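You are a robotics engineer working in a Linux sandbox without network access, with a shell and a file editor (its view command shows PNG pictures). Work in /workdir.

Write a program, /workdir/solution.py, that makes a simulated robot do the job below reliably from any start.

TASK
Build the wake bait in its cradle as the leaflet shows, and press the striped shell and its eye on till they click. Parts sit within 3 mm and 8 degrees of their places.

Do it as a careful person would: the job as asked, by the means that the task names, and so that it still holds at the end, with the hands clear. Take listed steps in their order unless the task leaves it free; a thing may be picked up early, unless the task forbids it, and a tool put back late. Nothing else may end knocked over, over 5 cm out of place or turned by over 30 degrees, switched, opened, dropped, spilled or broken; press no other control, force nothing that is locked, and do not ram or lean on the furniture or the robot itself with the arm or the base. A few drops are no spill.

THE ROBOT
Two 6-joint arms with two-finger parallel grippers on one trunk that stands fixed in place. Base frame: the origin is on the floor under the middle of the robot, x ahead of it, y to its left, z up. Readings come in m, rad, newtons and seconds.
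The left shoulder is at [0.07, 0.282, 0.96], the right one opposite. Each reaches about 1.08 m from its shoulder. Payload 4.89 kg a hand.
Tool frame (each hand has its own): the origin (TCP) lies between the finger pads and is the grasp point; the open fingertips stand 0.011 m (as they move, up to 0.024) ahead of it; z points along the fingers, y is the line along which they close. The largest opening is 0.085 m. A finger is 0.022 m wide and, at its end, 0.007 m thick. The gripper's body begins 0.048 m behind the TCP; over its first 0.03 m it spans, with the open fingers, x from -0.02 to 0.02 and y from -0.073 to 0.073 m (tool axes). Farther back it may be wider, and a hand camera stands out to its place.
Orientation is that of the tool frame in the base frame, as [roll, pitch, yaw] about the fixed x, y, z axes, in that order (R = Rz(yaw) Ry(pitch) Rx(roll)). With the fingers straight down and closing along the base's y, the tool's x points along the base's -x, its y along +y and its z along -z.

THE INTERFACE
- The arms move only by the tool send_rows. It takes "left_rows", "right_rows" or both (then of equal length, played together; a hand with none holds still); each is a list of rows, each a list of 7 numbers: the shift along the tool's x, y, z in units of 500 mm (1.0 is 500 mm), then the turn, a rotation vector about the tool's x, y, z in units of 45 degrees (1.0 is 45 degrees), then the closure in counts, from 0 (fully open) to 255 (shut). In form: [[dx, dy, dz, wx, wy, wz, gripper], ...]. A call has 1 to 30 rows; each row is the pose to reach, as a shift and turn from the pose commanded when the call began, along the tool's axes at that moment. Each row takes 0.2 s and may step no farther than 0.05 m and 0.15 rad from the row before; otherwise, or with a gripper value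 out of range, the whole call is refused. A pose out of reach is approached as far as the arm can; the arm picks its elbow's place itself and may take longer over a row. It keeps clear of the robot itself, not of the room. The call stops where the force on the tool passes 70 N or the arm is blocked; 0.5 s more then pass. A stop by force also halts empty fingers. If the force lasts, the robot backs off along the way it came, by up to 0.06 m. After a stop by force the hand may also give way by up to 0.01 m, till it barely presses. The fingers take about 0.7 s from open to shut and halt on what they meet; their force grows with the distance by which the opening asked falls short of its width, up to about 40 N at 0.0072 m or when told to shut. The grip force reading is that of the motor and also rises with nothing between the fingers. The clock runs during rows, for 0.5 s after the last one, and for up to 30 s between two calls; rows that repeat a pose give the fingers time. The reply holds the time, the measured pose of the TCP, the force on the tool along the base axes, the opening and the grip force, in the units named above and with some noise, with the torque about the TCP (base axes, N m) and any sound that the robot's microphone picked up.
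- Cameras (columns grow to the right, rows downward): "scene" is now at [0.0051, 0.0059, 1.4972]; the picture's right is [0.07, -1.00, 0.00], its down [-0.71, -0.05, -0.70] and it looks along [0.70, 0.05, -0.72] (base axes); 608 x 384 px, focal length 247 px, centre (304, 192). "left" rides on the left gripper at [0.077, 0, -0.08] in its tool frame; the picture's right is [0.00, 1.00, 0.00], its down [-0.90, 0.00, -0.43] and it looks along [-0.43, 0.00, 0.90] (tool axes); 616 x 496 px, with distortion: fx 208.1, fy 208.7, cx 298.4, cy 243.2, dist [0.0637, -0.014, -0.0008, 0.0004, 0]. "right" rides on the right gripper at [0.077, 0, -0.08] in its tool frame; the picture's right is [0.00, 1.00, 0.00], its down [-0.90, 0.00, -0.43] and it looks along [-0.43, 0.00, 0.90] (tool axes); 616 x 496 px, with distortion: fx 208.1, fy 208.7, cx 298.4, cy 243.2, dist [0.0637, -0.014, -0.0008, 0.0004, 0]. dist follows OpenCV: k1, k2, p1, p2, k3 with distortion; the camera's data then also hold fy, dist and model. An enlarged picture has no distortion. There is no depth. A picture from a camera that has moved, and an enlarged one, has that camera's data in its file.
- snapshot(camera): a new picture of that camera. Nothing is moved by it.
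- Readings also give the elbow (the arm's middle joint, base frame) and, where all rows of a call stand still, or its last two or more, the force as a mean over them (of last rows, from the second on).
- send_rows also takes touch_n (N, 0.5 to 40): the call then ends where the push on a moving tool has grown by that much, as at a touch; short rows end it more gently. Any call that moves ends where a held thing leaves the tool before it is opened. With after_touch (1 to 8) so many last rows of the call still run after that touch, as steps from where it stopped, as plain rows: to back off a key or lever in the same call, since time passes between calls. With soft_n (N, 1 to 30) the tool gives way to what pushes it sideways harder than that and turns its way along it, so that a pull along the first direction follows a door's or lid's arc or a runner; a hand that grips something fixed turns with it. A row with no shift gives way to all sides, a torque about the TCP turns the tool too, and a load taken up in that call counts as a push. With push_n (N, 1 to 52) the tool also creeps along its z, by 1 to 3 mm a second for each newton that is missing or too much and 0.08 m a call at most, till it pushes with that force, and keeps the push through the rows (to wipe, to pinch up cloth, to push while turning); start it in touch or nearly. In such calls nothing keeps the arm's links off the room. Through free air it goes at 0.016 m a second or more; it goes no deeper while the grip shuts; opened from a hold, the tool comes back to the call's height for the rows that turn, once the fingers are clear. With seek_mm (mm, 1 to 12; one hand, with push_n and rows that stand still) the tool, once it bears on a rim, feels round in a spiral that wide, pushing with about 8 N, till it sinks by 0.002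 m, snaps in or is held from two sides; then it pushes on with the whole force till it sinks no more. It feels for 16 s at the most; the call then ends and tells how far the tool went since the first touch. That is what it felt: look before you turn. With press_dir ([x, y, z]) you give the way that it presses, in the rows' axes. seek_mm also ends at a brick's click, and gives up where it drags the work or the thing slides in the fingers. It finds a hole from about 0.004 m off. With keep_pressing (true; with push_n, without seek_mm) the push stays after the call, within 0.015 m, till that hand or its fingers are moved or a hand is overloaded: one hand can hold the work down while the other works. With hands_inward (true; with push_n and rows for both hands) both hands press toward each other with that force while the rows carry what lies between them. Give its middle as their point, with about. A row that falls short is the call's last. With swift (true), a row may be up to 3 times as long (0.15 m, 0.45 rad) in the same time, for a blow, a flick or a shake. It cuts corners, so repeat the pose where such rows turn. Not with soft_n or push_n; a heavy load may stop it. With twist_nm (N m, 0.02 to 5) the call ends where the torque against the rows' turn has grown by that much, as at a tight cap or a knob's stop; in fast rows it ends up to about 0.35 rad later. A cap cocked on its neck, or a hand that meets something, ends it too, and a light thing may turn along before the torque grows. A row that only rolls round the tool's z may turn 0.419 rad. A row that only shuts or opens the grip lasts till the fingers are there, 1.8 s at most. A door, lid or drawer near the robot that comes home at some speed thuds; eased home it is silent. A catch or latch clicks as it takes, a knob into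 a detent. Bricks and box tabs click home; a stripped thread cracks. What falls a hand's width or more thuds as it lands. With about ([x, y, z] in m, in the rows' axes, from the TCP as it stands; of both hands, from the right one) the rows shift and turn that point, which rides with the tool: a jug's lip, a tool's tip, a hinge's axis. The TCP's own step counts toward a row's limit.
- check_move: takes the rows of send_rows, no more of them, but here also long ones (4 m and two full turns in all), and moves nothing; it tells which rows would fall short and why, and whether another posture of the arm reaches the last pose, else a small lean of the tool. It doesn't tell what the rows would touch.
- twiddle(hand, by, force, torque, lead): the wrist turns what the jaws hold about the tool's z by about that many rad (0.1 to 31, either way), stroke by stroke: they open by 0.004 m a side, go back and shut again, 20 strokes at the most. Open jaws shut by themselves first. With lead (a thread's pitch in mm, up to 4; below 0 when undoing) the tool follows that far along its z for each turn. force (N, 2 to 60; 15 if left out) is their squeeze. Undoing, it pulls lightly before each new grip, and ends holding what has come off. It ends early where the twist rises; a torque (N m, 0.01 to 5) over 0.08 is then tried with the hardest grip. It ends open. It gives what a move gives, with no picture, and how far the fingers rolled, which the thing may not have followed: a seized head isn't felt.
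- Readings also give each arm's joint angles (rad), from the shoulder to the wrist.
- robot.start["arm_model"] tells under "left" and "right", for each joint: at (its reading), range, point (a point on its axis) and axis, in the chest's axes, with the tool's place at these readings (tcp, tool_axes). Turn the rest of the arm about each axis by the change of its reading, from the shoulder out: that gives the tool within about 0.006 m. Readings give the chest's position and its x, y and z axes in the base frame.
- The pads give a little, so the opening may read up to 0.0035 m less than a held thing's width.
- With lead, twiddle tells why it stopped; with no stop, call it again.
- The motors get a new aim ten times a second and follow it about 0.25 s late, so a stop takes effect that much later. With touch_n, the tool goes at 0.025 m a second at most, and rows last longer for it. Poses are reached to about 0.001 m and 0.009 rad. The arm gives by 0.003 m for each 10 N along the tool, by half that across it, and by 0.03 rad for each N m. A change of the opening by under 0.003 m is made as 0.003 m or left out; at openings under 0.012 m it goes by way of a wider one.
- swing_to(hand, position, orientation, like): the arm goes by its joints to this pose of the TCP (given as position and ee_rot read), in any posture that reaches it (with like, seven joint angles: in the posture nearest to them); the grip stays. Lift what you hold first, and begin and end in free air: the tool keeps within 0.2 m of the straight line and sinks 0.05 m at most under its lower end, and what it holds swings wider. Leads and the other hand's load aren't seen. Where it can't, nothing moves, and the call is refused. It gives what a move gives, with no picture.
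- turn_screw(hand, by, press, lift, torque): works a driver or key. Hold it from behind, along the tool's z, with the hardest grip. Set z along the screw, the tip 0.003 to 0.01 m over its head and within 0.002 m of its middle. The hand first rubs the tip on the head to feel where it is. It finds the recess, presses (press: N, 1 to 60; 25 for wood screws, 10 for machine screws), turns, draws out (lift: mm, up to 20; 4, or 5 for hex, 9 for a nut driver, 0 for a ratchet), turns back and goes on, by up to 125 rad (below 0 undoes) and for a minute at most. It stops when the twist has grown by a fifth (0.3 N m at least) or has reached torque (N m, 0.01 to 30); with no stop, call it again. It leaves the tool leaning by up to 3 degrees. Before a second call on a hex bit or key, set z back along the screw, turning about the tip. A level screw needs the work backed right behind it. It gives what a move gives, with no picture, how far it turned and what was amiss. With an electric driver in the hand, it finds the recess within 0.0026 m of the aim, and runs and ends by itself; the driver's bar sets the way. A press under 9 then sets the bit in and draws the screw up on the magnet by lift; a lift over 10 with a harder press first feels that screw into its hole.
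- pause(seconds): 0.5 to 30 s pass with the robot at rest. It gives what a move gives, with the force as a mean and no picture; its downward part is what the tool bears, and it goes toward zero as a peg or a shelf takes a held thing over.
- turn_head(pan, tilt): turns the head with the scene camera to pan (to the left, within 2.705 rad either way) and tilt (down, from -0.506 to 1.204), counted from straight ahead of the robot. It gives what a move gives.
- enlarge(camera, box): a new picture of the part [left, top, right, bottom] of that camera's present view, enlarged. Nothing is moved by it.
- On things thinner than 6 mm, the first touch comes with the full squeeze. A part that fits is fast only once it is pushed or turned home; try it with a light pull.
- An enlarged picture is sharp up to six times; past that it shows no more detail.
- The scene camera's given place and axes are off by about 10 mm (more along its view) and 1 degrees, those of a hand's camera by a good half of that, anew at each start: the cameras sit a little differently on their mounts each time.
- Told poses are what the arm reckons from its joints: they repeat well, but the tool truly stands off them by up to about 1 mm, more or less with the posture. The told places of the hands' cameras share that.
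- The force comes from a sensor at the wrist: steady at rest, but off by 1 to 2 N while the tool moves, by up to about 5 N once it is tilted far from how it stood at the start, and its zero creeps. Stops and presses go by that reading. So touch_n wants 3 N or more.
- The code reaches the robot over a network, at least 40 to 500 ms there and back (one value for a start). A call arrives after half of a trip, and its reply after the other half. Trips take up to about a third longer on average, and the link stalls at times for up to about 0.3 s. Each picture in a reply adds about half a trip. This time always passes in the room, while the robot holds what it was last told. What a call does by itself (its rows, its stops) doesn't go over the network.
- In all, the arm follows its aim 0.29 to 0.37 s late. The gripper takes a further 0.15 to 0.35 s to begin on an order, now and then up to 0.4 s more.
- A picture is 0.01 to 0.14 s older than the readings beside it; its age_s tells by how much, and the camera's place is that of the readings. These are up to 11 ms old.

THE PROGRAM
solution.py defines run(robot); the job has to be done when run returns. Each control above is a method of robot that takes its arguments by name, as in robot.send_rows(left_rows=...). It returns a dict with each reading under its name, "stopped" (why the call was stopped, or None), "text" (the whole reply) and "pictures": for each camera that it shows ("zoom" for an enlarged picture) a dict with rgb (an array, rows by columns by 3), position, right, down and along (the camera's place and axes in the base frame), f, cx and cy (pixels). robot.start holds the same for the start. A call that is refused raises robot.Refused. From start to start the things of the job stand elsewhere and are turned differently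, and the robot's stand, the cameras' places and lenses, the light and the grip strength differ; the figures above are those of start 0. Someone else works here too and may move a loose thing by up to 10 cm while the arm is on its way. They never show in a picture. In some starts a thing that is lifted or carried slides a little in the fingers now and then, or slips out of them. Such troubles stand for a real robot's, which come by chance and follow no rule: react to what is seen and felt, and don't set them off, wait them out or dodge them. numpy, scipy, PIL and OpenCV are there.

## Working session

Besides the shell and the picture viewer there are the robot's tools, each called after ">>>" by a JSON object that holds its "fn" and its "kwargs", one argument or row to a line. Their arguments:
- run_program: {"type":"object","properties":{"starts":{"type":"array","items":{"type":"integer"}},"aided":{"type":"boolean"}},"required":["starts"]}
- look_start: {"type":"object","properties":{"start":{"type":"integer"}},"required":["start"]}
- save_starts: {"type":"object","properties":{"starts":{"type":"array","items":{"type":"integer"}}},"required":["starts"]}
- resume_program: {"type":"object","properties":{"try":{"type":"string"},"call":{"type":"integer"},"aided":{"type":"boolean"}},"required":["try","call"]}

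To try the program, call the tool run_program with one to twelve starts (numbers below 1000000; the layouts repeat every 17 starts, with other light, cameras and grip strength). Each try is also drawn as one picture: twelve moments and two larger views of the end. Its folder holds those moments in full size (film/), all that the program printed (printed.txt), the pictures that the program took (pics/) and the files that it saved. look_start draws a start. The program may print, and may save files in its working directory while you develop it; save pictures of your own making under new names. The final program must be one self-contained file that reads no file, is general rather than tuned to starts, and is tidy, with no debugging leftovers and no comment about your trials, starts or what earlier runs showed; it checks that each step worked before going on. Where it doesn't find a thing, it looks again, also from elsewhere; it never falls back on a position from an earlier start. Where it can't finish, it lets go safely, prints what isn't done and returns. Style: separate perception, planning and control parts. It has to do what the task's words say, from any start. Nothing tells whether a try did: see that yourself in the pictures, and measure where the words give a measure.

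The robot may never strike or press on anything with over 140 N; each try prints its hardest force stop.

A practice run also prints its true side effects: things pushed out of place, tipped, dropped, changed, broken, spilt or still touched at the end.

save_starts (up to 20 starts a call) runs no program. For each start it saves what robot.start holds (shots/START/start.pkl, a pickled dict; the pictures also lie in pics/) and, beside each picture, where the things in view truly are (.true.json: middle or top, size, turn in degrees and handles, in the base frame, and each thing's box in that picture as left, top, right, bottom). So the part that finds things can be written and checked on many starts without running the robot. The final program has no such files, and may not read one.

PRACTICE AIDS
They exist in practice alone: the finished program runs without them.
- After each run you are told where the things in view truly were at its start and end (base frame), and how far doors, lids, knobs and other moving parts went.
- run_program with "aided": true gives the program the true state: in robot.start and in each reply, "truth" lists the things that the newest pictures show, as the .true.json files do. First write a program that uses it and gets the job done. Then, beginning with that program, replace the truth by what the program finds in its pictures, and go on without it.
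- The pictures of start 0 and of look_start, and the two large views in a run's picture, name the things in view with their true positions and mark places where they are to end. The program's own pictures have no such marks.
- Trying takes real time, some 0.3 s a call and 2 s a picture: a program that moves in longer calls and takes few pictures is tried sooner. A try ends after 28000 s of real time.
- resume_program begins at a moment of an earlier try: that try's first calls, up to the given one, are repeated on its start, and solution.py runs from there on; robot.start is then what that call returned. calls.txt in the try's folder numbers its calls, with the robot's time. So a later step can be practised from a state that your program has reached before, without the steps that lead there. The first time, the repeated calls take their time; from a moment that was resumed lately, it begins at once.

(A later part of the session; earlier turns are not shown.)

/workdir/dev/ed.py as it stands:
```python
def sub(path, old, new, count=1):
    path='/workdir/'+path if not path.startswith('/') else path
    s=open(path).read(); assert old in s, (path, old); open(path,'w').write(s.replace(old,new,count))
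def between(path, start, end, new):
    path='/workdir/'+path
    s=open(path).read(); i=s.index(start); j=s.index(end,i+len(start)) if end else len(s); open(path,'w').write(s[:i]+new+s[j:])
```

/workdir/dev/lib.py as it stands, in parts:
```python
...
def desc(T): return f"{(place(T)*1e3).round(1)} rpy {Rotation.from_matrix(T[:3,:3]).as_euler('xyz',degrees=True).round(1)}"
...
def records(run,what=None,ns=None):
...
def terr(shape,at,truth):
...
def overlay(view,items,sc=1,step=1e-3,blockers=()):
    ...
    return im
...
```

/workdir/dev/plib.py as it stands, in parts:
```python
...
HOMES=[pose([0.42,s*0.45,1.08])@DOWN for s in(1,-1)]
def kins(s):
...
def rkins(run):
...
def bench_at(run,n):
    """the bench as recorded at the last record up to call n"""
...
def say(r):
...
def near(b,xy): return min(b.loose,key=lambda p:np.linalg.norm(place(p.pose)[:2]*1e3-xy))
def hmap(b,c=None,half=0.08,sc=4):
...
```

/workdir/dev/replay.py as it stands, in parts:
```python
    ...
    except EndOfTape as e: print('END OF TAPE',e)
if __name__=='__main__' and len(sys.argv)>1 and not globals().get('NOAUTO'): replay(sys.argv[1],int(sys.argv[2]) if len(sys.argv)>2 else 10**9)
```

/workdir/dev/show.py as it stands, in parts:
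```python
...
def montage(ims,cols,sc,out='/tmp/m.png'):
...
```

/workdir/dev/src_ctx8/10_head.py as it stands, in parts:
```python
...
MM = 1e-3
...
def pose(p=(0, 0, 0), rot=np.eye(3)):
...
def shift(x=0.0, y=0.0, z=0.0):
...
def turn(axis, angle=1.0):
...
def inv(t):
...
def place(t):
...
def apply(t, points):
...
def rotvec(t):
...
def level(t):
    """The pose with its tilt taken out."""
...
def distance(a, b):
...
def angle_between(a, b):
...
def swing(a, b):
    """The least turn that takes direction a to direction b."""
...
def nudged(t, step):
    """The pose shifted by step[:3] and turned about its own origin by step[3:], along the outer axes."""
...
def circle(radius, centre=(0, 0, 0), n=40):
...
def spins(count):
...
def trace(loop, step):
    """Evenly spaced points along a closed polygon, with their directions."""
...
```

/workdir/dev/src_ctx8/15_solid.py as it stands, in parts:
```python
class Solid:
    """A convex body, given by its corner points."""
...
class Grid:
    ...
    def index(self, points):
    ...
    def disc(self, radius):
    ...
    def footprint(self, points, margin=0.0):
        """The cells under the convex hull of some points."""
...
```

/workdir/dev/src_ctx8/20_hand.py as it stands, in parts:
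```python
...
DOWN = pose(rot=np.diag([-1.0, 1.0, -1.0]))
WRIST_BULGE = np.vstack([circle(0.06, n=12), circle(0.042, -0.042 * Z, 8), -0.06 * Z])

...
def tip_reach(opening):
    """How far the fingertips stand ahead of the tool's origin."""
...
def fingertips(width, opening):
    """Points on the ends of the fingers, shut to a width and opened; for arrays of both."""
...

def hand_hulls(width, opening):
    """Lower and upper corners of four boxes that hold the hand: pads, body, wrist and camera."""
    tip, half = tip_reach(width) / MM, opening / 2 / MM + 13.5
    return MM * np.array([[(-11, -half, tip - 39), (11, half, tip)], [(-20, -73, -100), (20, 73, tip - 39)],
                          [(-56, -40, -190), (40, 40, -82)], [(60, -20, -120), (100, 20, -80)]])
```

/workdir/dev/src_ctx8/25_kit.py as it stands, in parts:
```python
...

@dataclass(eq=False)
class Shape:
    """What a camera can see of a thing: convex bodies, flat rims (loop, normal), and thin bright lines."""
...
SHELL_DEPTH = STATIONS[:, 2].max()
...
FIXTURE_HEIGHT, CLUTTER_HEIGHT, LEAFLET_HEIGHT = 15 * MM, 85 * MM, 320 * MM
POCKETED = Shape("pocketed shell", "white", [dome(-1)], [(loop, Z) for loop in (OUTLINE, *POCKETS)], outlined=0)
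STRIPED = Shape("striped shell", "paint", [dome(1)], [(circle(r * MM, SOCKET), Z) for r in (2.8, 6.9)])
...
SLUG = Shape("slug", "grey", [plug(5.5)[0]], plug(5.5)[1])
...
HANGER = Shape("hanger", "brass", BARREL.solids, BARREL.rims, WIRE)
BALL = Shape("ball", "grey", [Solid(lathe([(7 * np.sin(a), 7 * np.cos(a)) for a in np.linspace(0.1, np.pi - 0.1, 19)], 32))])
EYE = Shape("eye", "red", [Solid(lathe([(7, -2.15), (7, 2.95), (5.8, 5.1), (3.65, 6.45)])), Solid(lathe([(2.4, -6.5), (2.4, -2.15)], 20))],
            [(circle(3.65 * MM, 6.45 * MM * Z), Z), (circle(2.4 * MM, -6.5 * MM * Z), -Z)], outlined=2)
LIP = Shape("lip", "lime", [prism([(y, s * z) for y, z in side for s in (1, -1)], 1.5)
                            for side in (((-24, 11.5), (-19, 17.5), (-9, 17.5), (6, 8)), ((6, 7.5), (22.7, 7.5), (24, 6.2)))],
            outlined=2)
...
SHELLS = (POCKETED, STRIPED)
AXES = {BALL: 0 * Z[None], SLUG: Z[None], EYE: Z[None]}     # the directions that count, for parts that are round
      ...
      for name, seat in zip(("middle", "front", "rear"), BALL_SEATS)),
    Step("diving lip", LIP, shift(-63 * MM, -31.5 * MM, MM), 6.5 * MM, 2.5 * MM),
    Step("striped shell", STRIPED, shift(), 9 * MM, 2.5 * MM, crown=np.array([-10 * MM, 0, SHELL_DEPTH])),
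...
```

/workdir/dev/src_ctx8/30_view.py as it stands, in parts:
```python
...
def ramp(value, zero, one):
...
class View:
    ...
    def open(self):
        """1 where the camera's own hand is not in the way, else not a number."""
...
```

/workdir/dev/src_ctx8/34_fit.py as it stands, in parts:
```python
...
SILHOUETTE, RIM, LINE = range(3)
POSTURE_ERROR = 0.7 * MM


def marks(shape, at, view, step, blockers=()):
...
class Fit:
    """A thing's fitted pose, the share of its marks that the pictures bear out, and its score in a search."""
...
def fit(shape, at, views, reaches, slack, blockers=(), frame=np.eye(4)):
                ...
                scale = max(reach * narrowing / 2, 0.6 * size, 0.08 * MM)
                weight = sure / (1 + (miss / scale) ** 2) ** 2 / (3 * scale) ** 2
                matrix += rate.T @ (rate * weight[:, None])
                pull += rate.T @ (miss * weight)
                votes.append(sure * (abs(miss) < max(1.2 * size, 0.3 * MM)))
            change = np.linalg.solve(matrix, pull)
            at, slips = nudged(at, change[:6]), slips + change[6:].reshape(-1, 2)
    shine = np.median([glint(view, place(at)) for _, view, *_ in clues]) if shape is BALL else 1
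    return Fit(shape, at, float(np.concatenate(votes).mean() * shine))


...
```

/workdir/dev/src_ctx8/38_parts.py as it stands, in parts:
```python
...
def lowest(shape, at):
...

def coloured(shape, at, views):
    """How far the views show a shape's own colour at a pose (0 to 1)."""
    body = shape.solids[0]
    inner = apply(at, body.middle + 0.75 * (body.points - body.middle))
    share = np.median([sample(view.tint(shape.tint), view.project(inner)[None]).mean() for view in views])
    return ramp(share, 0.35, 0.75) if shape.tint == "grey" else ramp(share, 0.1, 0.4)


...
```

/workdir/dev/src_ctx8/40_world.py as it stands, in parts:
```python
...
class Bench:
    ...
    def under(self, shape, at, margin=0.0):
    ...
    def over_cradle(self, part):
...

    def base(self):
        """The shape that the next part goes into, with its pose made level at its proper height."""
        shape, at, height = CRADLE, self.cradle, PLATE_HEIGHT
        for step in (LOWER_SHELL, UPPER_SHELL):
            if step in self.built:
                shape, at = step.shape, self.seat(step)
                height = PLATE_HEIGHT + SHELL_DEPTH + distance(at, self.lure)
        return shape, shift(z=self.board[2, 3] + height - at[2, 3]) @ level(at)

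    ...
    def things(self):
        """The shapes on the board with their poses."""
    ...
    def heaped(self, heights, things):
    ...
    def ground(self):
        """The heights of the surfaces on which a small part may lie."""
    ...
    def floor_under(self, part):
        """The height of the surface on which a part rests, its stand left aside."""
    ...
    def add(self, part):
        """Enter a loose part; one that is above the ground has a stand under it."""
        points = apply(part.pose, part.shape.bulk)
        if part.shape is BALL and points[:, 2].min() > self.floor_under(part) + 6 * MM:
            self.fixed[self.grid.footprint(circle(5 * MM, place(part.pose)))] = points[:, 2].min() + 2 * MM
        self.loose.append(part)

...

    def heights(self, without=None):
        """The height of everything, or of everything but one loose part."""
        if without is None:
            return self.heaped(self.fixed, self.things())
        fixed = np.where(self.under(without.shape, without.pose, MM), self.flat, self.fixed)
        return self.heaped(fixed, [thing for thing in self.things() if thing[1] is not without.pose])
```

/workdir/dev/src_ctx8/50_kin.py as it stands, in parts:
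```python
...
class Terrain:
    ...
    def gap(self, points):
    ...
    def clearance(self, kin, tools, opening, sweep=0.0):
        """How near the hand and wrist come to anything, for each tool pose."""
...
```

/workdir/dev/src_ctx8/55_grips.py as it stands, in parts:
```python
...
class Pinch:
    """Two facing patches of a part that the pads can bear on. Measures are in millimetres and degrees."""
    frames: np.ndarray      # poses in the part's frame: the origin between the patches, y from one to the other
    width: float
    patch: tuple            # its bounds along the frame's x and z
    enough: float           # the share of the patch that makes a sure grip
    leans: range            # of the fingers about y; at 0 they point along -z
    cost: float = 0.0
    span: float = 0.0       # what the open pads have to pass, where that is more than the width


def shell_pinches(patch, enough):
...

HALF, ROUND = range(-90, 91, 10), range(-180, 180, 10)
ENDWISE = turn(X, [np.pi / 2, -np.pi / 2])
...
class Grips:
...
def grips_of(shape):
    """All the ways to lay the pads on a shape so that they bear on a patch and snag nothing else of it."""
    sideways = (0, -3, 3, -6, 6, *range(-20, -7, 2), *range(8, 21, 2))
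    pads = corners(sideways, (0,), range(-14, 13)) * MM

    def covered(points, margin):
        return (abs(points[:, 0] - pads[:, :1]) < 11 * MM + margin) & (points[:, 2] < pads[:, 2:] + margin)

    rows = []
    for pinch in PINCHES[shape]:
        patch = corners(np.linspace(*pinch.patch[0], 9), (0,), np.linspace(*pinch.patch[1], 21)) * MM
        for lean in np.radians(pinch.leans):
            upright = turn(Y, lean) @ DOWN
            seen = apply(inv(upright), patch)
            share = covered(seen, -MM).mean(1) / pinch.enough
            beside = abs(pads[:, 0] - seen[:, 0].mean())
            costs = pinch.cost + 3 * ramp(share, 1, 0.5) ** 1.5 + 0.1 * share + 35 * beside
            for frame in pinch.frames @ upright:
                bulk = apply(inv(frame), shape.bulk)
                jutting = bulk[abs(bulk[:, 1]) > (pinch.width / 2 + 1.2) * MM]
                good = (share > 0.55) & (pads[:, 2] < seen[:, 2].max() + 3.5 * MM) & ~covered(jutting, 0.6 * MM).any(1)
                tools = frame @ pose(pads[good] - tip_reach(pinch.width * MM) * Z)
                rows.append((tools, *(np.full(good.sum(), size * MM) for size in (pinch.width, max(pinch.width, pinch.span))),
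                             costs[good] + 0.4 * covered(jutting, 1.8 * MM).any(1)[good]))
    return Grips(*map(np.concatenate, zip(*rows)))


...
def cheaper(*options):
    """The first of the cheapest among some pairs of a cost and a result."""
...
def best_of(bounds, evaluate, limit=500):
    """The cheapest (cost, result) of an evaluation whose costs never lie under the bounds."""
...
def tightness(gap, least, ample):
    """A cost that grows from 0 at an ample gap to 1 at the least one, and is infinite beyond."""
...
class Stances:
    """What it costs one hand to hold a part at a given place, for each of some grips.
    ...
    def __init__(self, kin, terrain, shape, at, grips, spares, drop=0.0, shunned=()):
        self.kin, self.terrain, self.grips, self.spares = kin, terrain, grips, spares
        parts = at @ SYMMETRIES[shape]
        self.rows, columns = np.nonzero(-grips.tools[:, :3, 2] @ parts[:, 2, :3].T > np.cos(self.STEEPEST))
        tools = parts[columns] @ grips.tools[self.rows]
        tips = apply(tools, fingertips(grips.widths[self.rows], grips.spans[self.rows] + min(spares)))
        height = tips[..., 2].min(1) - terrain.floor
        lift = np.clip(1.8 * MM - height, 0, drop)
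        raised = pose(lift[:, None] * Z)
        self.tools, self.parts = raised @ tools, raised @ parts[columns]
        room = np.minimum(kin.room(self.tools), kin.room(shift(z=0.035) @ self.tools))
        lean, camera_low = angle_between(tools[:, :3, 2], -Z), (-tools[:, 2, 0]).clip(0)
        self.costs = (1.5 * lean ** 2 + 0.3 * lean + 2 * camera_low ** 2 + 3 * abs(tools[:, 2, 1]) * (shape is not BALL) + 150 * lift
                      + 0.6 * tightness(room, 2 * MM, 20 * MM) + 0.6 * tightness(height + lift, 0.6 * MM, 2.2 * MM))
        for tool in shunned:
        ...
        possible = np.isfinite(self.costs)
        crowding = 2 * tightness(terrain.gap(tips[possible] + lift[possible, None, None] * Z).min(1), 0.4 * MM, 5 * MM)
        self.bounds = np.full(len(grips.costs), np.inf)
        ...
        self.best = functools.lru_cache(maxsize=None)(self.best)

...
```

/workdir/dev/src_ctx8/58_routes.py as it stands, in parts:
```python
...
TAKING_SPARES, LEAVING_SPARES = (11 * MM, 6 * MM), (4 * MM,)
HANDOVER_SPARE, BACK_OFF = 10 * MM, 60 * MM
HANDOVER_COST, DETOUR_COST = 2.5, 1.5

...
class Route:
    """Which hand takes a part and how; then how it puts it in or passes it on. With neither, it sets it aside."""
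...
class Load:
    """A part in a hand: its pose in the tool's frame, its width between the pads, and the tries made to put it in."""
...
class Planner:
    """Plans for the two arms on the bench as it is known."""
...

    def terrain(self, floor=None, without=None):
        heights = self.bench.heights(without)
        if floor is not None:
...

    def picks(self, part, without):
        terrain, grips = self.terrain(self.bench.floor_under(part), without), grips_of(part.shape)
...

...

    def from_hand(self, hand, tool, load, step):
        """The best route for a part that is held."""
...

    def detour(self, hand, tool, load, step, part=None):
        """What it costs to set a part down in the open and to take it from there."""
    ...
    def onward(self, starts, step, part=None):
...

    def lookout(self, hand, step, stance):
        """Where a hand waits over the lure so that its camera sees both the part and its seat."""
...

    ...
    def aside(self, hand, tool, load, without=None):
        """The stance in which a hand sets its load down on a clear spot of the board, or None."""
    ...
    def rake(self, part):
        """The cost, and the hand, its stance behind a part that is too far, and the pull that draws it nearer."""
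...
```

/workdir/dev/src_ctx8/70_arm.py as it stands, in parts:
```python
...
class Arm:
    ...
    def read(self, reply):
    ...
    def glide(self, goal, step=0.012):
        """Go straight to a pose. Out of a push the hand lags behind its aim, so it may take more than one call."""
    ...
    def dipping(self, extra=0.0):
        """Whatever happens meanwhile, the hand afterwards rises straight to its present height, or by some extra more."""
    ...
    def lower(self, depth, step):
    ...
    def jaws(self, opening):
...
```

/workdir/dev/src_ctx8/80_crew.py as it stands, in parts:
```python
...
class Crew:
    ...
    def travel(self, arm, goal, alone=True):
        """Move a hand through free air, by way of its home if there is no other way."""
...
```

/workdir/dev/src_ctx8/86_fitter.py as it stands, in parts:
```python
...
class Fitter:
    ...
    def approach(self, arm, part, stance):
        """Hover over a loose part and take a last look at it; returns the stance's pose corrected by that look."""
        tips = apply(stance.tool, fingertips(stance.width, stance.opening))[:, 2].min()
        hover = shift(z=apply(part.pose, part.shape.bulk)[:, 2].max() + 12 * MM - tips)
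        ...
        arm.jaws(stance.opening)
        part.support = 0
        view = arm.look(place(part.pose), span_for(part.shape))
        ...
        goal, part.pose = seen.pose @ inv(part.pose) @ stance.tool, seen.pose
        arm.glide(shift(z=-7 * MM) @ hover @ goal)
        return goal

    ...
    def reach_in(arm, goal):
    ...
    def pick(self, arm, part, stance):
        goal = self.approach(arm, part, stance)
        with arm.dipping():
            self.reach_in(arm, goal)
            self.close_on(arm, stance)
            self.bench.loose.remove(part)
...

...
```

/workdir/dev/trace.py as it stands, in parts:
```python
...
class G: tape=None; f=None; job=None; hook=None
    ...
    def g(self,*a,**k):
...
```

```bash
cd /workdir; cat > /tmp/t6.py <<'EOF'
exec(open('/workdir/dev/lib.py').read())
ims=[]
for run,ns in (('028_start8',(374,349)),('027_start4',(344,422,801,435))):
    for r in records(run,('approach','hand_over'),ns):
        print(run,r['n'],r['support'],desc(r['at']),desc(r['pose']),terr(SLUG,r['pose'],r['truth'])[0]); ims.append(overlay(r['views'][0],[(SLUG,r['pose'])],step=2e-3))
montage(ims,3,0.9)
EOF
python3 /tmp/t6.py; grep -A14 " 374 .*fit approach" runs/028_start8/trace.txt | cut -c1-180
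```

```text
028_start8 349 0.4853925406932831 [765.4  -0.6 867.8] rpy [131.4  10.  156.6] [766.3  -0.6 868. ] rpy [131.4   9.9 156.8] 1.3204584862599498
028_start8 374 0.22886188328266144 [836.7 424.  745.3] rpy [89.3  7.3 -3.6] [836.8 424.1 745.2] rpy [89.5  7.3 -2.7] 1.4977067855706843
027_start4 344 0.43079009652137756 [686.9  71.7 754.1] rpy [89.3  6.4  0. ] [686.5  72.2 754.1] rpy [88.9  6.4  0.2] 58.81456279338393
027_start4 422 0.4392511248588562 [687.2  72.  753.8] rpy [ 90.1 -17.3   0.3] [686.3  71.4 753.9] rpy [ 89.9 -17.3  -0.2] 95.95898061936327
027_start4 435 0.19859598577022552 [766.5   0.4 868.9] rpy [ 62.3 -18.7 -26.3] [766.3   0.8 868.7] rpy [ 62.2 -18.7 -26.3] 114.07677820496608
027_start4 801 0.39794981479644775 [686.7  87.5 755. ] rpy [89.4 14.1  0.1] [686.1  88.2 755.1] rpy [89.6 14.1  0.1] 95.34235235146733
[ 374   122]    fit approach slug 0.23 moved [ 0.1   0.16 -0.02] TRUE e1.5 t90
[ 374   122] !! pick Trouble the slug is not where it was
[ 374   122] find_again slug@[837. 424. 745.]
[ 381   122]    fit confirm slug 0.59 moved [0.1 0.1 0. ] rpy [ 0.4 -0.1  0.5] TRUE e1.7 t90
[ 381   124]    close [837. 424. 745.] slug 0.39/0.68=0.262 [836.7 423.9 745.5] rpy [89.2  2.2 -3.7] TRUE e1.7 t90
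[ 381   126]    plan from_bench slug@[837. 424. 746.] (6.38 route[L pick(lean -19/2 yaw 85 w11 o22)])
[ 381   126] pick left slug@[837. 424. 746.] (lean -19/2 yaw 85 w11 o22)
[ 384   126]    jaws 22.0 -> 22.4
[ 385   126]    fit approach slug 0.90 moved [ 0.22 -0.13  0.29] TRUE e1.8 t90
[ 388   126]    jaws 5.4 -> 10.9
[ 390   126]    in hand slug 0.95 [-0.5 -0.  24.6] rpy [-110.3   -0.3  -90.8] change [-0.02 -0.03  0.21] [-0.3  0.3 -0.8] TRUE e1.6 t90
[ 390   128]    plan from_hand 0 route[L]
[ 390   128] set_down left
[ 393   128]    lower touch True F [1.6, -1.2, 0.9] part-seat [-121.78  113.14  -32.72]
[ 394   128]    jaws 17.0 -> 16.8
```

View /tmp/m.png

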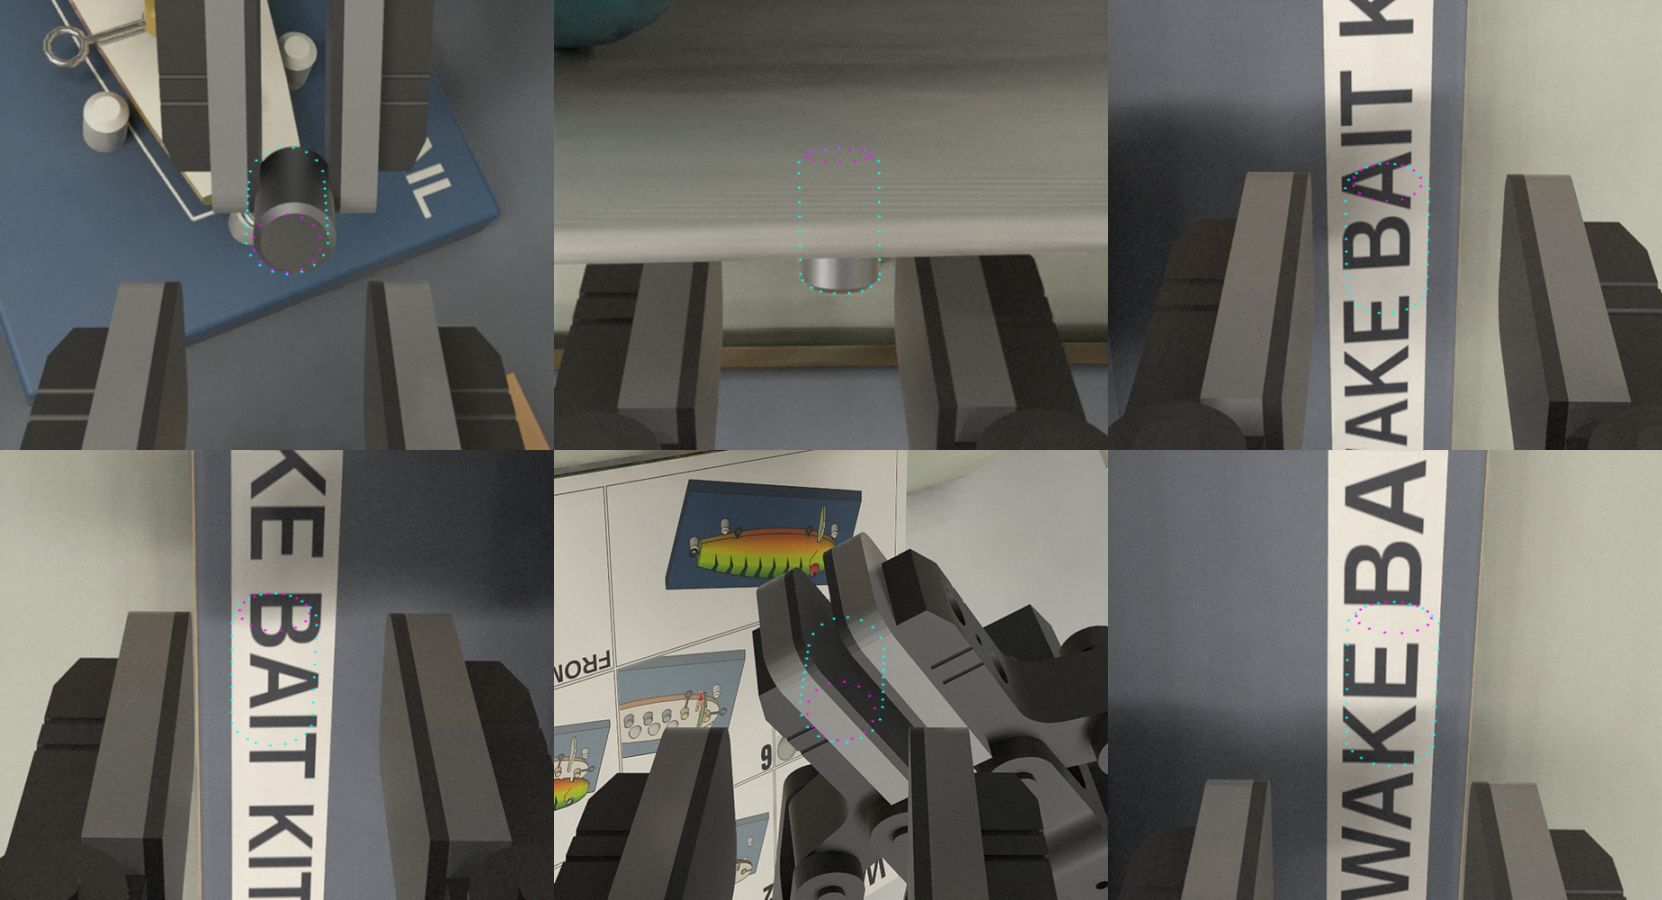

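```bash
cd /workdir; cat > /tmp/e1.py <<'EOF'
exec(open('/workdir/dev/ed.py').read())
# hand measures
sub('src/20_hand.py','''WRIST_BULGE =''','''SIGHT_LINE = np.linspace((20, 0, -5), (77, 0, -80), 16) * MM        # from between the pads to the camera
WRIST_BULGE =''')
sub('src/20_hand.py','''def hand_hulls(''','''def behind_finger(across, ahead):
    """Whether a finger hides points from the camera; they are given from the middle of its tip, along the tool's x and z."""
    return across < 11 * MM - 0.63 * ahead


def hand_hulls(''')
# lip floor
sub('src/25_kit.py','''shift(-63 * MM, -31.5 * MM, MM), 6.5 * MM, 2.5 * MM),''','''shift(-63 * MM, -31.5 * MM, MM), 6.5 * MM, 2.5 * MM, floor=-SHELL_DEPTH),''')
# support from few marks
sub('src/34_fit.py','''    return Fit(shape, at, float(np.concatenate(votes).mean() * shine))''','''    votes = np.concatenate(votes)
    return Fit(shape, at, float(votes.sum() / max(len(votes), ENOUGH_MARKS) * shine))''')
sub('src/34_fit.py','''POSTURE_ERROR = 0.7 * MM
''','''POSTURE_ERROR = 0.7 * MM
ENOUGH_MARKS = 25
''')
# grips
sub('src/55_grips.py','''    span: float = 0.0       # what the open pads have to pass, where that is more than the width
''','''    span: float = 0.0       # what the open pads have to pass, where that is more than the width
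    blind: float = 0.6      # the cost if a finger hides from the camera what juts out sideways
''')
between('src/55_grips.py','''HALF, ROUND =''','''@dataclass(eq=False)
class Grips''','''def edge_pinch(middle, width, length):
    """Across the lip's edges, with the very ends of the pads."""
    return Pinch(shift(y=middle * MM) @ ENDWISE @ turn(Y, np.pi / 2) @ shift(z=0.5 * MM), width,
                 ((-length / 2, length / 2), (-0.2, 1)), 0.6, HALF, 1)


HALF, ROUND = range(-90, 91, 10), range(-180, 180, 10)
ENDWISE = turn(X, [np.pi / 2, -np.pi / 2])
PINCHES = {
    POCKETED: shell_pinches((-8, 0), 0.9),
    STRIPED: shell_pinches((1.5, 7), 0.7),
    SLUG: [Pinch(spins(1), 11, ((-1.5, 1.5), (-8, 8)), 0.33, HALF),
           Pinch(ENDWISE[:1], 18, ((-3, 3), (-3, 3)), 0.8, range(1), 0.5)],
    HANGER: [Pinch(spins(24), 10, ((-1.5, 1.5), (-8, 8)), 0.33, HALF),
             Pinch(ENDWISE[:1], 18, ((-3, 3), (-3, 3)), 0.8, ROUND, 0.5),
             Pinch(shift(24 * MM) @ ENDWISE[:1], 1.6, ((-4, 4), (-4, 4)), 0.75, ROUND, 0.5, blind=8),
             Pinch(shift(12 * MM) @ spins(4)[1:2], 34, ((-1.5, 1.5), (-2.5, 2.5)), 0.9, ROUND, 1)],
    BALL: [Pinch(spins(1), 14, ((-1.5, 1.5), (-1.5, 1.5)), 1, range(1))],
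    EYE: [Pinch(spins(1), 14, ((-1.5, 1.5), (-2.1, 3)), 0.65, ROUND),
          Pinch(shift(z=-4.4 * MM)[None], 4.8, ((-1, 1), (-2.1, 1.9)), 0.5, ROUND, 0.3, span=14),
          Pinch(ENDWISE, 13, ((-2, 2), (-2, 2)), 1, range(1), 1)],
    LIP: [Pinch(shift(y=-11 * MM) @ spins(4)[1::2], 3, ((-9, 9), (-15, 15)), 0.36, HALF),
          edge_pinch(-14, 35, 8), edge_pinch(15, 15, 14)],
}


''')
sub('src/55_grips.py','''                tools = frame @ pose(pads[good] - tip_reach(pinch.width * MM) * Z)
                rows.append((tools, *(np.full(good.sum(), size * MM) for size in (pinch.width, max(pinch.width, pinch.span))),
                             costs[good] + 0.4 * covered(jutting, 1.8 * MM).any(1)[good]))''','''                hidden = behind_finger(jutting[:, 0] - pads[good, :1], jutting[:, 2] - pads[good, 2:])
                hidden = (hidden & (abs(jutting[:, 1]) < (pinch.width / 2 + 13) * MM)).sum(1) / max(len(jutting), 1)
                tools = frame @ pose(pads[good] - tip_reach(pinch.width * MM) * Z)
                rows.append((tools, *(np.full(good.sum(), size * MM) for size in (pinch.width, max(pinch.width, pinch.span))),
                             costs[good] + 0.4 * covered(jutting, 1.8 * MM).any(1)[good] + pinch.blind * ramp(hidden, 0.3, 0.8)))''')
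sub('src/55_grips.py','''        crowding = 2 * tightness(''','''        self.costs[possible] += 4 * (terrain.gap(apply(self.tools[possible], SIGHT_LINE[::3])).min(1) == 0)
        crowding = 2 * tightness(''')
EOF
python3 /tmp/e1.py; grep -n "SIGHT_LINE" src/*.py
```

```text
src/20_hand.py:7:SIGHT_LINE = np.linspace((20, 0, -5), (77, 0, -80), 16) * MM        # from between the pads to the camera
src/55_grips.py:144:        self.costs[possible] += 4 * (terrain.gap(apply(self.tools[possible], SIGHT_LINE[::3])).min(1) == 0)
```

```bash
cd /workdir; cat > /tmp/e2.py <<'EOF'
exec(open('/workdir/dev/ed.py').read())
sub('src/20_hand.py','(77, 0, -80), 16) * MM        #','(77, 0, -80), 7) * MM     #')
sub('src/55_grips.py','SIGHT_LINE[::3]','SIGHT_LINE')
between('src/40_world.py','''    def heights(self, without=None):''',None,'''    def heights(self, without=None, daring=0):
        """The height of everything but one loose part.

        The large things around the board are mapped on the safe side; daring (0 to 3) takes them for slimmer and lower.
        """
        rise = self.fixed - self.flat
        if daring:
            shrunk = cv2.erode(rise, self.grid.disc(3 * daring * MM)) * (1 - 0.12 * daring)
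            rise = np.where(rise > 2 * FIXTURE_HEIGHT, shrunk, rise)
        if without is not None:
            rise[self.under(without.shape, without.pose, MM)] = 0
        return self.heaped(self.flat + rise, [thing for thing in self.things() if not without or thing[1] is not without.pose])
''')
sub('src/40_world.py','''        """Enter a loose part; one that is above the ground has a stand under it."""
        points = apply(part.pose, part.shape.bulk)
        if part.shape is BALL and points[:, 2].min() > self.floor_under(part) + 6 * MM:
            self.fixed[self.grid.footprint(circle(5 * MM, place(part.pose)))] = points[:, 2].min() + 2 * MM
''','''        """Enter a loose part. One that is near the ground rests on it; a ball well above it has a stand."""
        bottom, floor = lowest(part.shape, part.pose), self.floor_under(part)
        if abs(bottom - floor) < 1.5 * MM and part.support and not self.over_cradle(part):
            part.pose = shift(z=floor - bottom) @ part.pose
        elif part.shape is BALL and bottom > floor + 6 * MM:
            self.fixed[self.grid.footprint(circle(5 * MM, place(part.pose)))] = bottom + 2 * MM
''')
sub('src/58_routes.py','HANDOVER_COST, DETOUR_COST = 2.5, 1.5','HANDOVER_COST, DETOUR_COST, DARING_COST = 2.5, 1.5, 3.0')
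sub('src/58_routes.py','''    def terrain(self, floor=None, without=None):
        heights = self.bench.heights(without)''','''    def terrain(self, floor=None, without=None, daring=0):
        heights = self.bench.heights(without, daring)''')
between('src/58_routes.py','''    def picks(self, part, without):''','''    def from_hand(''','''    def picks(self, part, without, daring=0):
        terrain, grips = self.terrain(self.bench.floor_under(part), without, daring), grips_of(part.shape)
        return {hand: Stances(kin, terrain, part.shape, part.pose, grips, TAKING_SPARES, 0, self.shunned)
                for hand, kin in enumerate(self.kins)}

    def from_bench(self, part, step):
        """The cost and the best route for a loose part. Where it is hemmed in, the hand has to feel its way to it."""
        best = np.inf, None
        for daring in range(4 if self.bench.hemmed_in(part) else 1):
            if best[0] > DARING_COST * (daring + 2):
                cost, route = self.from_picks(self.picks(part, part, daring), part, step)
                best = cheaper(best, (cost + DARING_COST * daring, route))
        return best

    def from_picks(self, starts, part, step):
        best = self.onward(starts, step, part)
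        cost, lift = cheaper(*(best_of(start.bounds + start.grips.costs, lambda i: (
            start.best(i)[0] + start.grips.costs[i], Route(hand, start.best(i)[1]))) for hand, start in starts.items()))
        if cost + DETOUR_COST + 0.5 < best[0]:
            load = Load(part.shape, inv(lift.pick.tool) @ lift.pick.part, lift.pick.width)
            best = cheaper(best, (cost + self.detour(lift.hand, lift.pick.tool, load, step, part), lift))
        return best

''')
sub('src/58_routes.py','''    def lookout(self''','''    def headroom(self, hand, part, stance):
        """How far above a stance the hand is clear of the part and of all else."""
        tips = apply(stance.tool, fingertips(stance.width, stance.opening))[:, 2].min()
        lifts = apply(part.pose, part.shape.bulk)[:, 2].max() - tips + np.arange(5, 130, 5) * MM
        gaps = self.terrain().clearance(self.kins[hand], pose(np.outer(lifts, Z)) @ stance.tool, stance.opening)
        return lifts[np.argmax(np.minimum(gaps, 0.4 * MM))]

    def lookout(self''')
sub('src/40_world.py','''    def base(self):''','''    def hemmed_in(self, part):
        """Whether one of the large things around the board is within a hand's width of a part."""
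        return (self.fixed - self.flat)[self.under(part.shape, part.pose, 0.07)].max() > 2 * FIXTURE_HEIGHT

    def base(self):''')
between('src/86_fitter.py','''        tips = apply(stance.tool, fingertips''','''        part.support = 0''','''        lift = shift(z=self.planner.headroom(self.crew.arms.index(arm), part, stance))
        self.planner.shunned.append(stance.tool)
        arm.jaws(stance.opening)
        self.crew.travel(arm, shift(z=7 * MM) @ lift @ stance.tool)
''')
sub('src/86_fitter.py','''        arm.glide(shift(z=-7 * MM) @ hover @ goal)''','''        arm.glide(lift @ goal)''')
sub('src/86_fitter.py','''        goal = self.approach(arm, part, stance)
        with arm.dipping():
            self.reach_in(arm, goal)
            self.close_on''','''        """Grip a part and lift it; for a flat one the fingertips go right down onto what it lies on."""
        goal = self.approach(arm, part, stance)
        flat = np.ptp(apply(part.pose, part.shape.bulk)[:, 2]) < 6 * MM
        with arm.dipping():
            self.reach_in(arm, shift(z=-2 * MM * flat) @ goal)
            self.close_on''')
EOF
python3 /tmp/e2.py; cat > /tmp/t7.py <<'EOF'
exec(open('/workdir/dev/plib.py').read())
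for sh in PINCHES: t0=time.time(); print(sh.name,len(grips_of(sh).costs),'%.1f'%(time.time()-t0),end='; ')
print()
for run,n,xy,st in (('028_start3',1505,(825,-270),'tail hanger'),('028_start3',1426,(705,-178),'tail hanger'),('028_start3',1426,(801,-138),'tail hanger'),('028_start3',194,(607,42),'tail hanger'),('028_start0',304,(693,329),'rear slug'),('028_start8',311,(837,424),'rear slug'),('028_start8',311,(799,421),'rear slug'),('028_start5',455,(860,-145),'diving lip')):
    b=bench_at(run,n); P=Planner(rkins(run),HOMES,b); p=near(b,xy); b.loose.remove(p); p.support=1; b.add(p); t0=time.time()
    c,r=P.from_bench(p,STEP[st]); print(run,p.shape.name,desc(p.pose),'%.2f'%c,say(r),'%.1fs'%(time.time()-t0),r and P.headroom(r.hand,p,r.pick))
EOF
python3 /tmp/t7.py
```

```text
pocketed shell 13752 0.1; striped shell 15624 0.1; slug 2204 0.0; hanger 28161 0.2; ball 21 0.0; eye 1831 0.0; lip 11160 0.0; 
028_start3 hanger [ 824.5 -269.9  745.7] rpy [89.9  1.6 14. ] 12.54 R w34 lean 30/1 yaw 104 o40 u-10 v4 LIFT 5.1s 0.015006480544337949
028_start3 hanger [ 704.7 -178.   754.1] rpy [ 90.1   1.5 140. ] 4.27 R w2 lean 1/0 yaw 140 o12 u21 v3 HANDOVER 89 1.5s 0.01408886835213385
028_start3 hanger [ 800.8 -137.8  753.6] rpy [89.7 -1.5 89.4] 3.91 R w2 lean -1/0 yaw 89 o12 u24 v3 HANDOVER 89 1.4s 0.013523938308723445
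028_start3 hanger [607.2  41.9 745.1] rpy [ 89.8  -2.9 148.8] 3.92 R w2 lean -2/0 yaw 148 o12 u24 v3 HANDOVER 89 1.4s 0.013780005179215734
028_start0 slug [692.6 329.2 746.2] rpy [89.8  7.4 -1.1] 13.01 L w11 lean -9/7 yaw 87 o22 u-6 v0 LIFT 9.0s 0.04552985672105034
028_start8 slug [836.7 424.  745.5] rpy [89.3  7.3 -3.6] 8.46 L w11 lean -19/7 yaw 83 o22 u3 v-0 LIFT 3.1s 0.015331722708513126
028_start8 slug [799.  420.9 745.6] rpy [89.  -1.3  1.6] 6.08 L w11 lean -18/-1 yaw 92 o22 u0 v-0 LIFT 4.0s 0.014499211674395825
028_start5 lip [ 859.5 -145.7  750.2] rpy [-56.   87.8 168.2] inf NONE 0.4s None
```

```bash
cd /workdir; cat > /tmp/t8.py <<'EOF'
exec(open('/workdir/dev/plib.py').read())
run,n,xy,st='028_start5',455,(860,-145),'diving lip'
b=bench_at(run,n); P=Planner(rkins(run),HOMES,b); p=near(b,xy); b.loose.remove(p); p.support=1; b.add(p)
print(p.pose, b.floor_under(p))
S=P.picks(p,p)[1]; g=S.grips
for w in np.unique(g.widths):
    o=np.flatnonzero(g.widths[S.rows]==w); T=S.tools[o]
    h=apply(T,fingertips(g.widths[S.rows[o]],g.spans[S.rows[o]]+6*MM))[...,2].min(1)-S.terrain.floor
    print(w,len(o),np.sort(h)[-5:]*1e3,np.isfinite(S.costs[o]).sum())
print(apply(p.pose,LIP.bulk)[:,2].min(),apply(p.pose,LIP.bulk)[:,2].max())
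EOF
python3 /tmp/t8.py; grep "close.*lip\|confirm lip" runs/028_start5/trace.txt | cut -c1-170 | tail -12
```

```text
[[-0.04  0.7  -0.72  0.86]
 [ 0.01 -0.72 -0.7  -0.15]
 [-1.   -0.03  0.02  0.75]
 [ 0.    0.    0.    1.  ]] 0.7494266
0.003 0 [] 0
0.015 560 [-1.1  -1.04 -1.04 -0.94 -0.94] 0
0.035 810 [0.06 0.12 0.12 0.18 0.18] 0
0.7478334687432324 0.7527469164417026
[ 728   210]    fit confirm lip 0.76 moved [ 0.2  0.4 -0.1] rpy [ 0.3 -1.1 -1.8] TRUE e2.4 t90
[ 743   212]    fit confirm lip 0.01 moved [0.7 0.7 0.9] rpy [0.7 0.4 0. ] false
[ 743   213]    close [ 815. -146.  751.] lip nothing
[ 784   236]    close [ 859. -145.  751.] lip 0.51/0.80=0.409 [ 859.6 -145.3  750.4] rpy [-59.1  87.5 166.2] TRUE e2.1 t90
[ 799   237]    fit confirm lip 0.01 moved [0.3 0.3 0.5] rpy [0.2 0.  0.3] false
[ 799   239]    close [ 815. -147.  750.] lip nothing
[ 839   263]    close [ 860. -145.  751.] lip 0.52/0.84=0.433 [ 859.9 -145.2  750.7] rpy [ -12.4   88.8 -146.9] TRUE e1.6 t90
[ 850   265]    fit confirm lip 0.72 moved [ 0.5  0.4 -0.2] rpy [ 0.1 -1.8 -2.3] TRUE e1.8 t90
[ 860   267]    fit confirm lip 0.71 moved [-0.2  0.  -0.2] rpy [ 0.1 -1.6 -0.2] TRUE e1.9 t90
[ 875   269]    fit confirm lip 0.00 moved [0.  0.  0.1] rpy [-0.6  0.1  0. ] false
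[ 875   271]    close [ 816. -145.  751.] lip nothing
[ 915   294]    close [ 859. -145.  751.] lip 0.50/0.80=0.402 [ 860.  -145.7  750.5] rpy [-69.5  88.  154.6] TRUE e2.0 t90
```

```bash
cd /workdir; cat > /tmp/e3.py <<'EOF'
exec(open('/workdir/dev/ed.py').read())
sub('src/40_world.py','''        """Enter a loose part. One that is near the ground rests on it; a ball well above it has a stand."""
        bottom, floor = lowest(part.shape, part.pose), self.floor_under(part)
        if abs(bottom - floor) < 1.5 * MM and part.support and not self.over_cradle(part):
            part.pose = shift(z=floor - bottom) @ part.pose
        elif part.shape is BALL and bottom > floor + 6 * MM:
''','''        """Enter a loose part; a ball that is well above the ground has a stand under it."""
        bottom, floor = lowest(part.shape, part.pose), self.floor_under(part)
        if part.shape not in SHELLS:
            part.pose = settled(part.shape, part.pose, floor)
        if part.shape is BALL and bottom > floor + 6 * MM:
''')
sub('src/38_parts.py','''def coloured(''','''def settled(shape, at, floor):
    """The pose laid flat on the floor, if that is about how the part lies. A round part is rolled till its y is level."""
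    normals = Solid(np.vstack([body.points for body in shape.bodies])).planes[:, :3] @ at[:3, :3].T
    tilt = rotvec(swing(normals[normals[:, 2].argmin()], -Z))
    rest = nudged(at, np.r_[0 * X, tilt])
    rest = shift(z=floor - lowest(shape, rest)) @ rest
    if np.linalg.norm(tilt) < 0.09 and distance(rest, at) < 1.5 * MM:
        at = rest
    return at @ turn(Z, np.arctan2(at[2, 1], at[2, 0]) * (shape in AXES))


def coloured(''')
EOF
python3 /tmp/e3.py; python3 /tmp/t7.py
```

```text
pocketed shell 13752 0.1; striped shell 15624 0.1; slug 2204 0.0; hanger 28161 0.2; ball 21 0.0; eye 1831 0.1; lip 11160 0.0; 
028_start3 hanger [ 824.5 -269.9  745. ] rpy [90.   0.2 14. ] 12.14 R w34 lean 29/0 yaw 104 o40 u-10 v4 LIFT 4.2s 0.014111196731135364
028_start3 hanger [ 704.7 -178.   753.5] rpy [ 90.    0.2 140. ] 4.21 R w2 lean 0/0 yaw 140 o12 u21 v3 HANDOVER 89 1.6s 0.013365856110376991
028_start3 hanger [ 800.8 -137.8  753.5] rpy [90.   0.2 89.4] 4.15 L w2 lean 0/0 yaw 89 o12 u27 v3 HANDOVER 90 1.3s 0.01339004810726729
028_start3 hanger [607.2  41.9 745. ] rpy [ 90.   -4.5 148.7] 3.84 R w2 lean 5/0 yaw 148 o12 u24 v-1 HANDOVER 89 1.5s 0.01422396323740904
028_start0 slug [692.6 329.2 746.2] rpy [ 88.9 -90.    0. ] 7.19 L w11 lean -10/0 yaw 88 o22 u-8 v1 LIFT 3.8s 0.014784123128683931
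028_start8 slug [836.7 424.  745.5] rpy [ 86.5 -90.    0. ] 5.97 L w11 lean -20/0 yaw 86 o22 u0 v-0 LIFT 2.5s 0.014262221576582298
028_start8 slug [799.  420.9 745.5] rpy [ 91.5 -90.    0. ] 5.79 L w11 lean -10/0 yaw 91 o22 u0 v1 LIFT 3.3s 0.01339493770734845
028_start5 lip [ 859.5 -145.7  750.9] rpy [135.8  90.    0. ] 8.06 R w35 lean 0/0 yaw 134 o46 u14 v0 LIFT 1.0s 0.007000000000000113<sys>:0: UserWarning: Gimbal lock detected. Setting third angle to zero since it is not possible to uniquely determine all angles.
```

```bash
cd /workdir; cat > /tmp/e4.py <<'EOF'
exec(open('/workdir/dev/ed.py').read())
between('src/38_parts.py','''    normals = Solid(np.vstack([body''','''    return at @ turn(Z, np.arctan2''','''    hull = Solid(np.vstack([body.points for body in shape.bodies]))
    normals, depths = hull.planes[:, :3] @ at[:3, :3].T, -hull.planes @ np.r_[hull.middle, 1]
    tilt = angle_between(normals, -Z)
    face = np.argmin(depths + MM * tilt + (tilt > 0.09))
    rest = nudged(at, np.r_[0 * X, rotvec(swing(normals[face], -Z))])
    rest = shift(z=floor - lowest(shape, rest)) @ rest
    if tilt[face] < 0.09 and distance(rest, at) < 1.5 * MM:
        at = rest
''')
EOF
python3 /tmp/e4.py; cat > /tmp/t8.py <<'EOF'
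exec(open('/workdir/dev/plib.py').read())
import warnings; warnings.simplefilter('ignore')
run,n,xy,st='028_start5',455,(860,-145),STEP['diving lip']
b=bench_at(run,n); P=Planner(rkins(run),HOMES,b); p=near(b,xy); b.loose.remove(p); p.support=1; b.add(p)
starts=P.picks(p,p)
c,r=P.onward(starts,st,p); print(c,say(r))
for hand,S in starts.items():
  g=S.grips
  for w in (0.015,0.035):
    k=np.flatnonzero((abs(g.widths-w)<1e-5)&np.isfinite(S.bounds)); k=k[np.argsort((g.costs+S.bounds)[k])]
    print(hand,w,len(k),[(round(g.costs[i],2),round(S.best(i)[0],2),(place(g.tools[i])*1e3).round().tolist(),g.tools[i][:3,2].round(1).tolist()) for i in k[:6]])
ims=[hmap(b,place(p.pose))]; montage(ims,1,1)
c,r=P.from_bench(p,st); load=Load(LIP,inv(r.pick.tool)@r.pick.part,r.pick.width); s=P.aside(r.hand,r.pick.tool,load,p); print(desc(s.part))
c,r=P.onward(P.picks(Fit(LIP,s.part,1),p),st,p); print(c,say(r),[desc(x.tool) for x in r.handover])
EOF
python3 /tmp/t8.py
```

```text
inf NONE
0 0.015 0 []
0 0.035 0 []
1 0.015 0 []
1 0.035 18 [(np.float64(1.13), np.float64(0.34), [23.0, -14.0, 0.0], [-1.0, 0.0, -0.0]), (np.float64(1.13), np.float64(0.34), [23.0, -14.0, 0.0], [-1.0, -0.0, -0.0]), (np.float64(1.24), np.float64(0.34), [23.0, -17.0, 0.0], [-1.0, 0.0, -0.0]), (np.float64(1.24), np.float64(0.34), [23.0, -11.0, -0.0], [-1.0, 0.0, -0.0]), (np.float64(1.24), np.float64(0.34), [23.0, -17.0, -0.0], [-1.0, -0.0, -0.0]), (np.float64(1.24), np.float64(0.34), [23.0, -11.0, 0.0], [-1.0, -0.0, -0.0])]
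[ 876.9 -107.4  750.9] rpy [ -0.8 -90.    0. ]
5.085515811997022 R w15 lean 0/0 yaw 89 o26 u21 v0 HANDOVER 90 ['[23.8 21.  -0. ] rpy [ 90.   0. -90.]', '[ -0.  -19.9  24.5] rpy [180. -20.  90.]']
```

```bash
cd /workdir; cat > dev/mc.py <<'EOF'
"""Monte Carlo: which random resting places can be picked"""
exec(open('/workdir/dev/plib.py').read())
import warnings; warnings.simplefilter('ignore')
def rests(shape):
    hull=Solid(np.vstack([b.points for b in shape.bodies]))
    if shape is HANGER: return [np.eye(4),turn(X,np.pi/2),turn(X,np.pi/2),turn(Y,0.33)]
    if shape is SLUG: return [np.eye(4),turn(X,np.pi/2),turn(X,np.pi/2)]
    if shape is EYE: return [turn(X,np.pi),turn(X,np.pi/2),turn(X,0.75)]
    if shape is LIP: return [turn(Y,np.pi/2),turn(Y,-np.pi/2)]
    return [np.eye(4)]
STEPOF={HANGER:'rear belly hanger',SLUG:'middle slug',BALL:'front ball',LIP:'diving lip',EYE:'eye'}
def samples(run,shape,count,seed):
    rng=np.random.default_rng(seed); st=STEP[STEPOF[shape]]
    n=next(int(l[1:5]) for l in open(f'/workdir/runs/{run}/trace.txt') if 'insert' in l and f'<{st.name}>' in l)
    b=bench_at(run,n); H=b.heights(); G=b.ground(); k=0
    while k<count:
        xy=apply(b.board,rng.uniform(-1,1,3)*[0.19,0.32,0]); R=turn(Z,rng.uniform(0,6.3))@rests(shape)[rng.integers(len(rests(shape)))]
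        floor=G[b.grid.index(xy)]; at=shift(*xy[:2],floor-lowest(shape,R))@R; m=b.under(shape,at)
        if abs(H[m]-floor).max()>1e-3: continue
        p=Fit(shape,at,1); b.add(p); yield b,p,st; b.loose.remove(p); k+=1
def liftable(P,p,daring):
    return min(best_of(S.bounds+S.grips.costs,lambda i:(S.best(i)[0]+S.grips.costs[i],None))[0] for S in P.picks(p,p,daring).values())
if __name__=='__main__' and not globals().get('NOAUTO'):
    ims=[]
    for shape in (HANGER,SLUG,BALL,LIP,EYE):
        res=collections.Counter()
        for run in ('028_start0','028_start8','028_start7'):
            K=rkins(run)
            for b,p,st in samples(run,shape,int(sys.argv[1]),1):
                P=Planner(K,HOMES,b); out='none'
                for d in range(4 if b.hemmed_in(p) else 1):
                    if liftable(P,p,d)<9: out=d; break
                if out=='none':
                    if P.rake(p)[1]: out='rake'
                    im=cv2.resize(hmap(b,place(p.pose),0.06,1),(240,240),interpolation=0); cv2.putText(im,f'{out} {p.pose[0,3]:.2f}',(3,18),0,0.6,(255,255,255),2); ims.append(im)
                res[out]+=1
        print(shape.name,dict(res),flush=True)
    montage(ims[:48],8,1)
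EOF
time python3 dev/mc.py 30
```

```text
hanger {'none': 2, 0: 88}
slug {0: 85, 2: 1, 'none': 2, 1: 2}
ball {0: 88, 1: 2}
lip {'none': 3, 0: 76, 'rake': 9, 2: 1, 3: 1}
eye {0: 79, 1: 2, 'none': 5, 'rake': 3, 3: 1}
real	4m0.476s
user	4m25.802s
sys	0m3.017s
```

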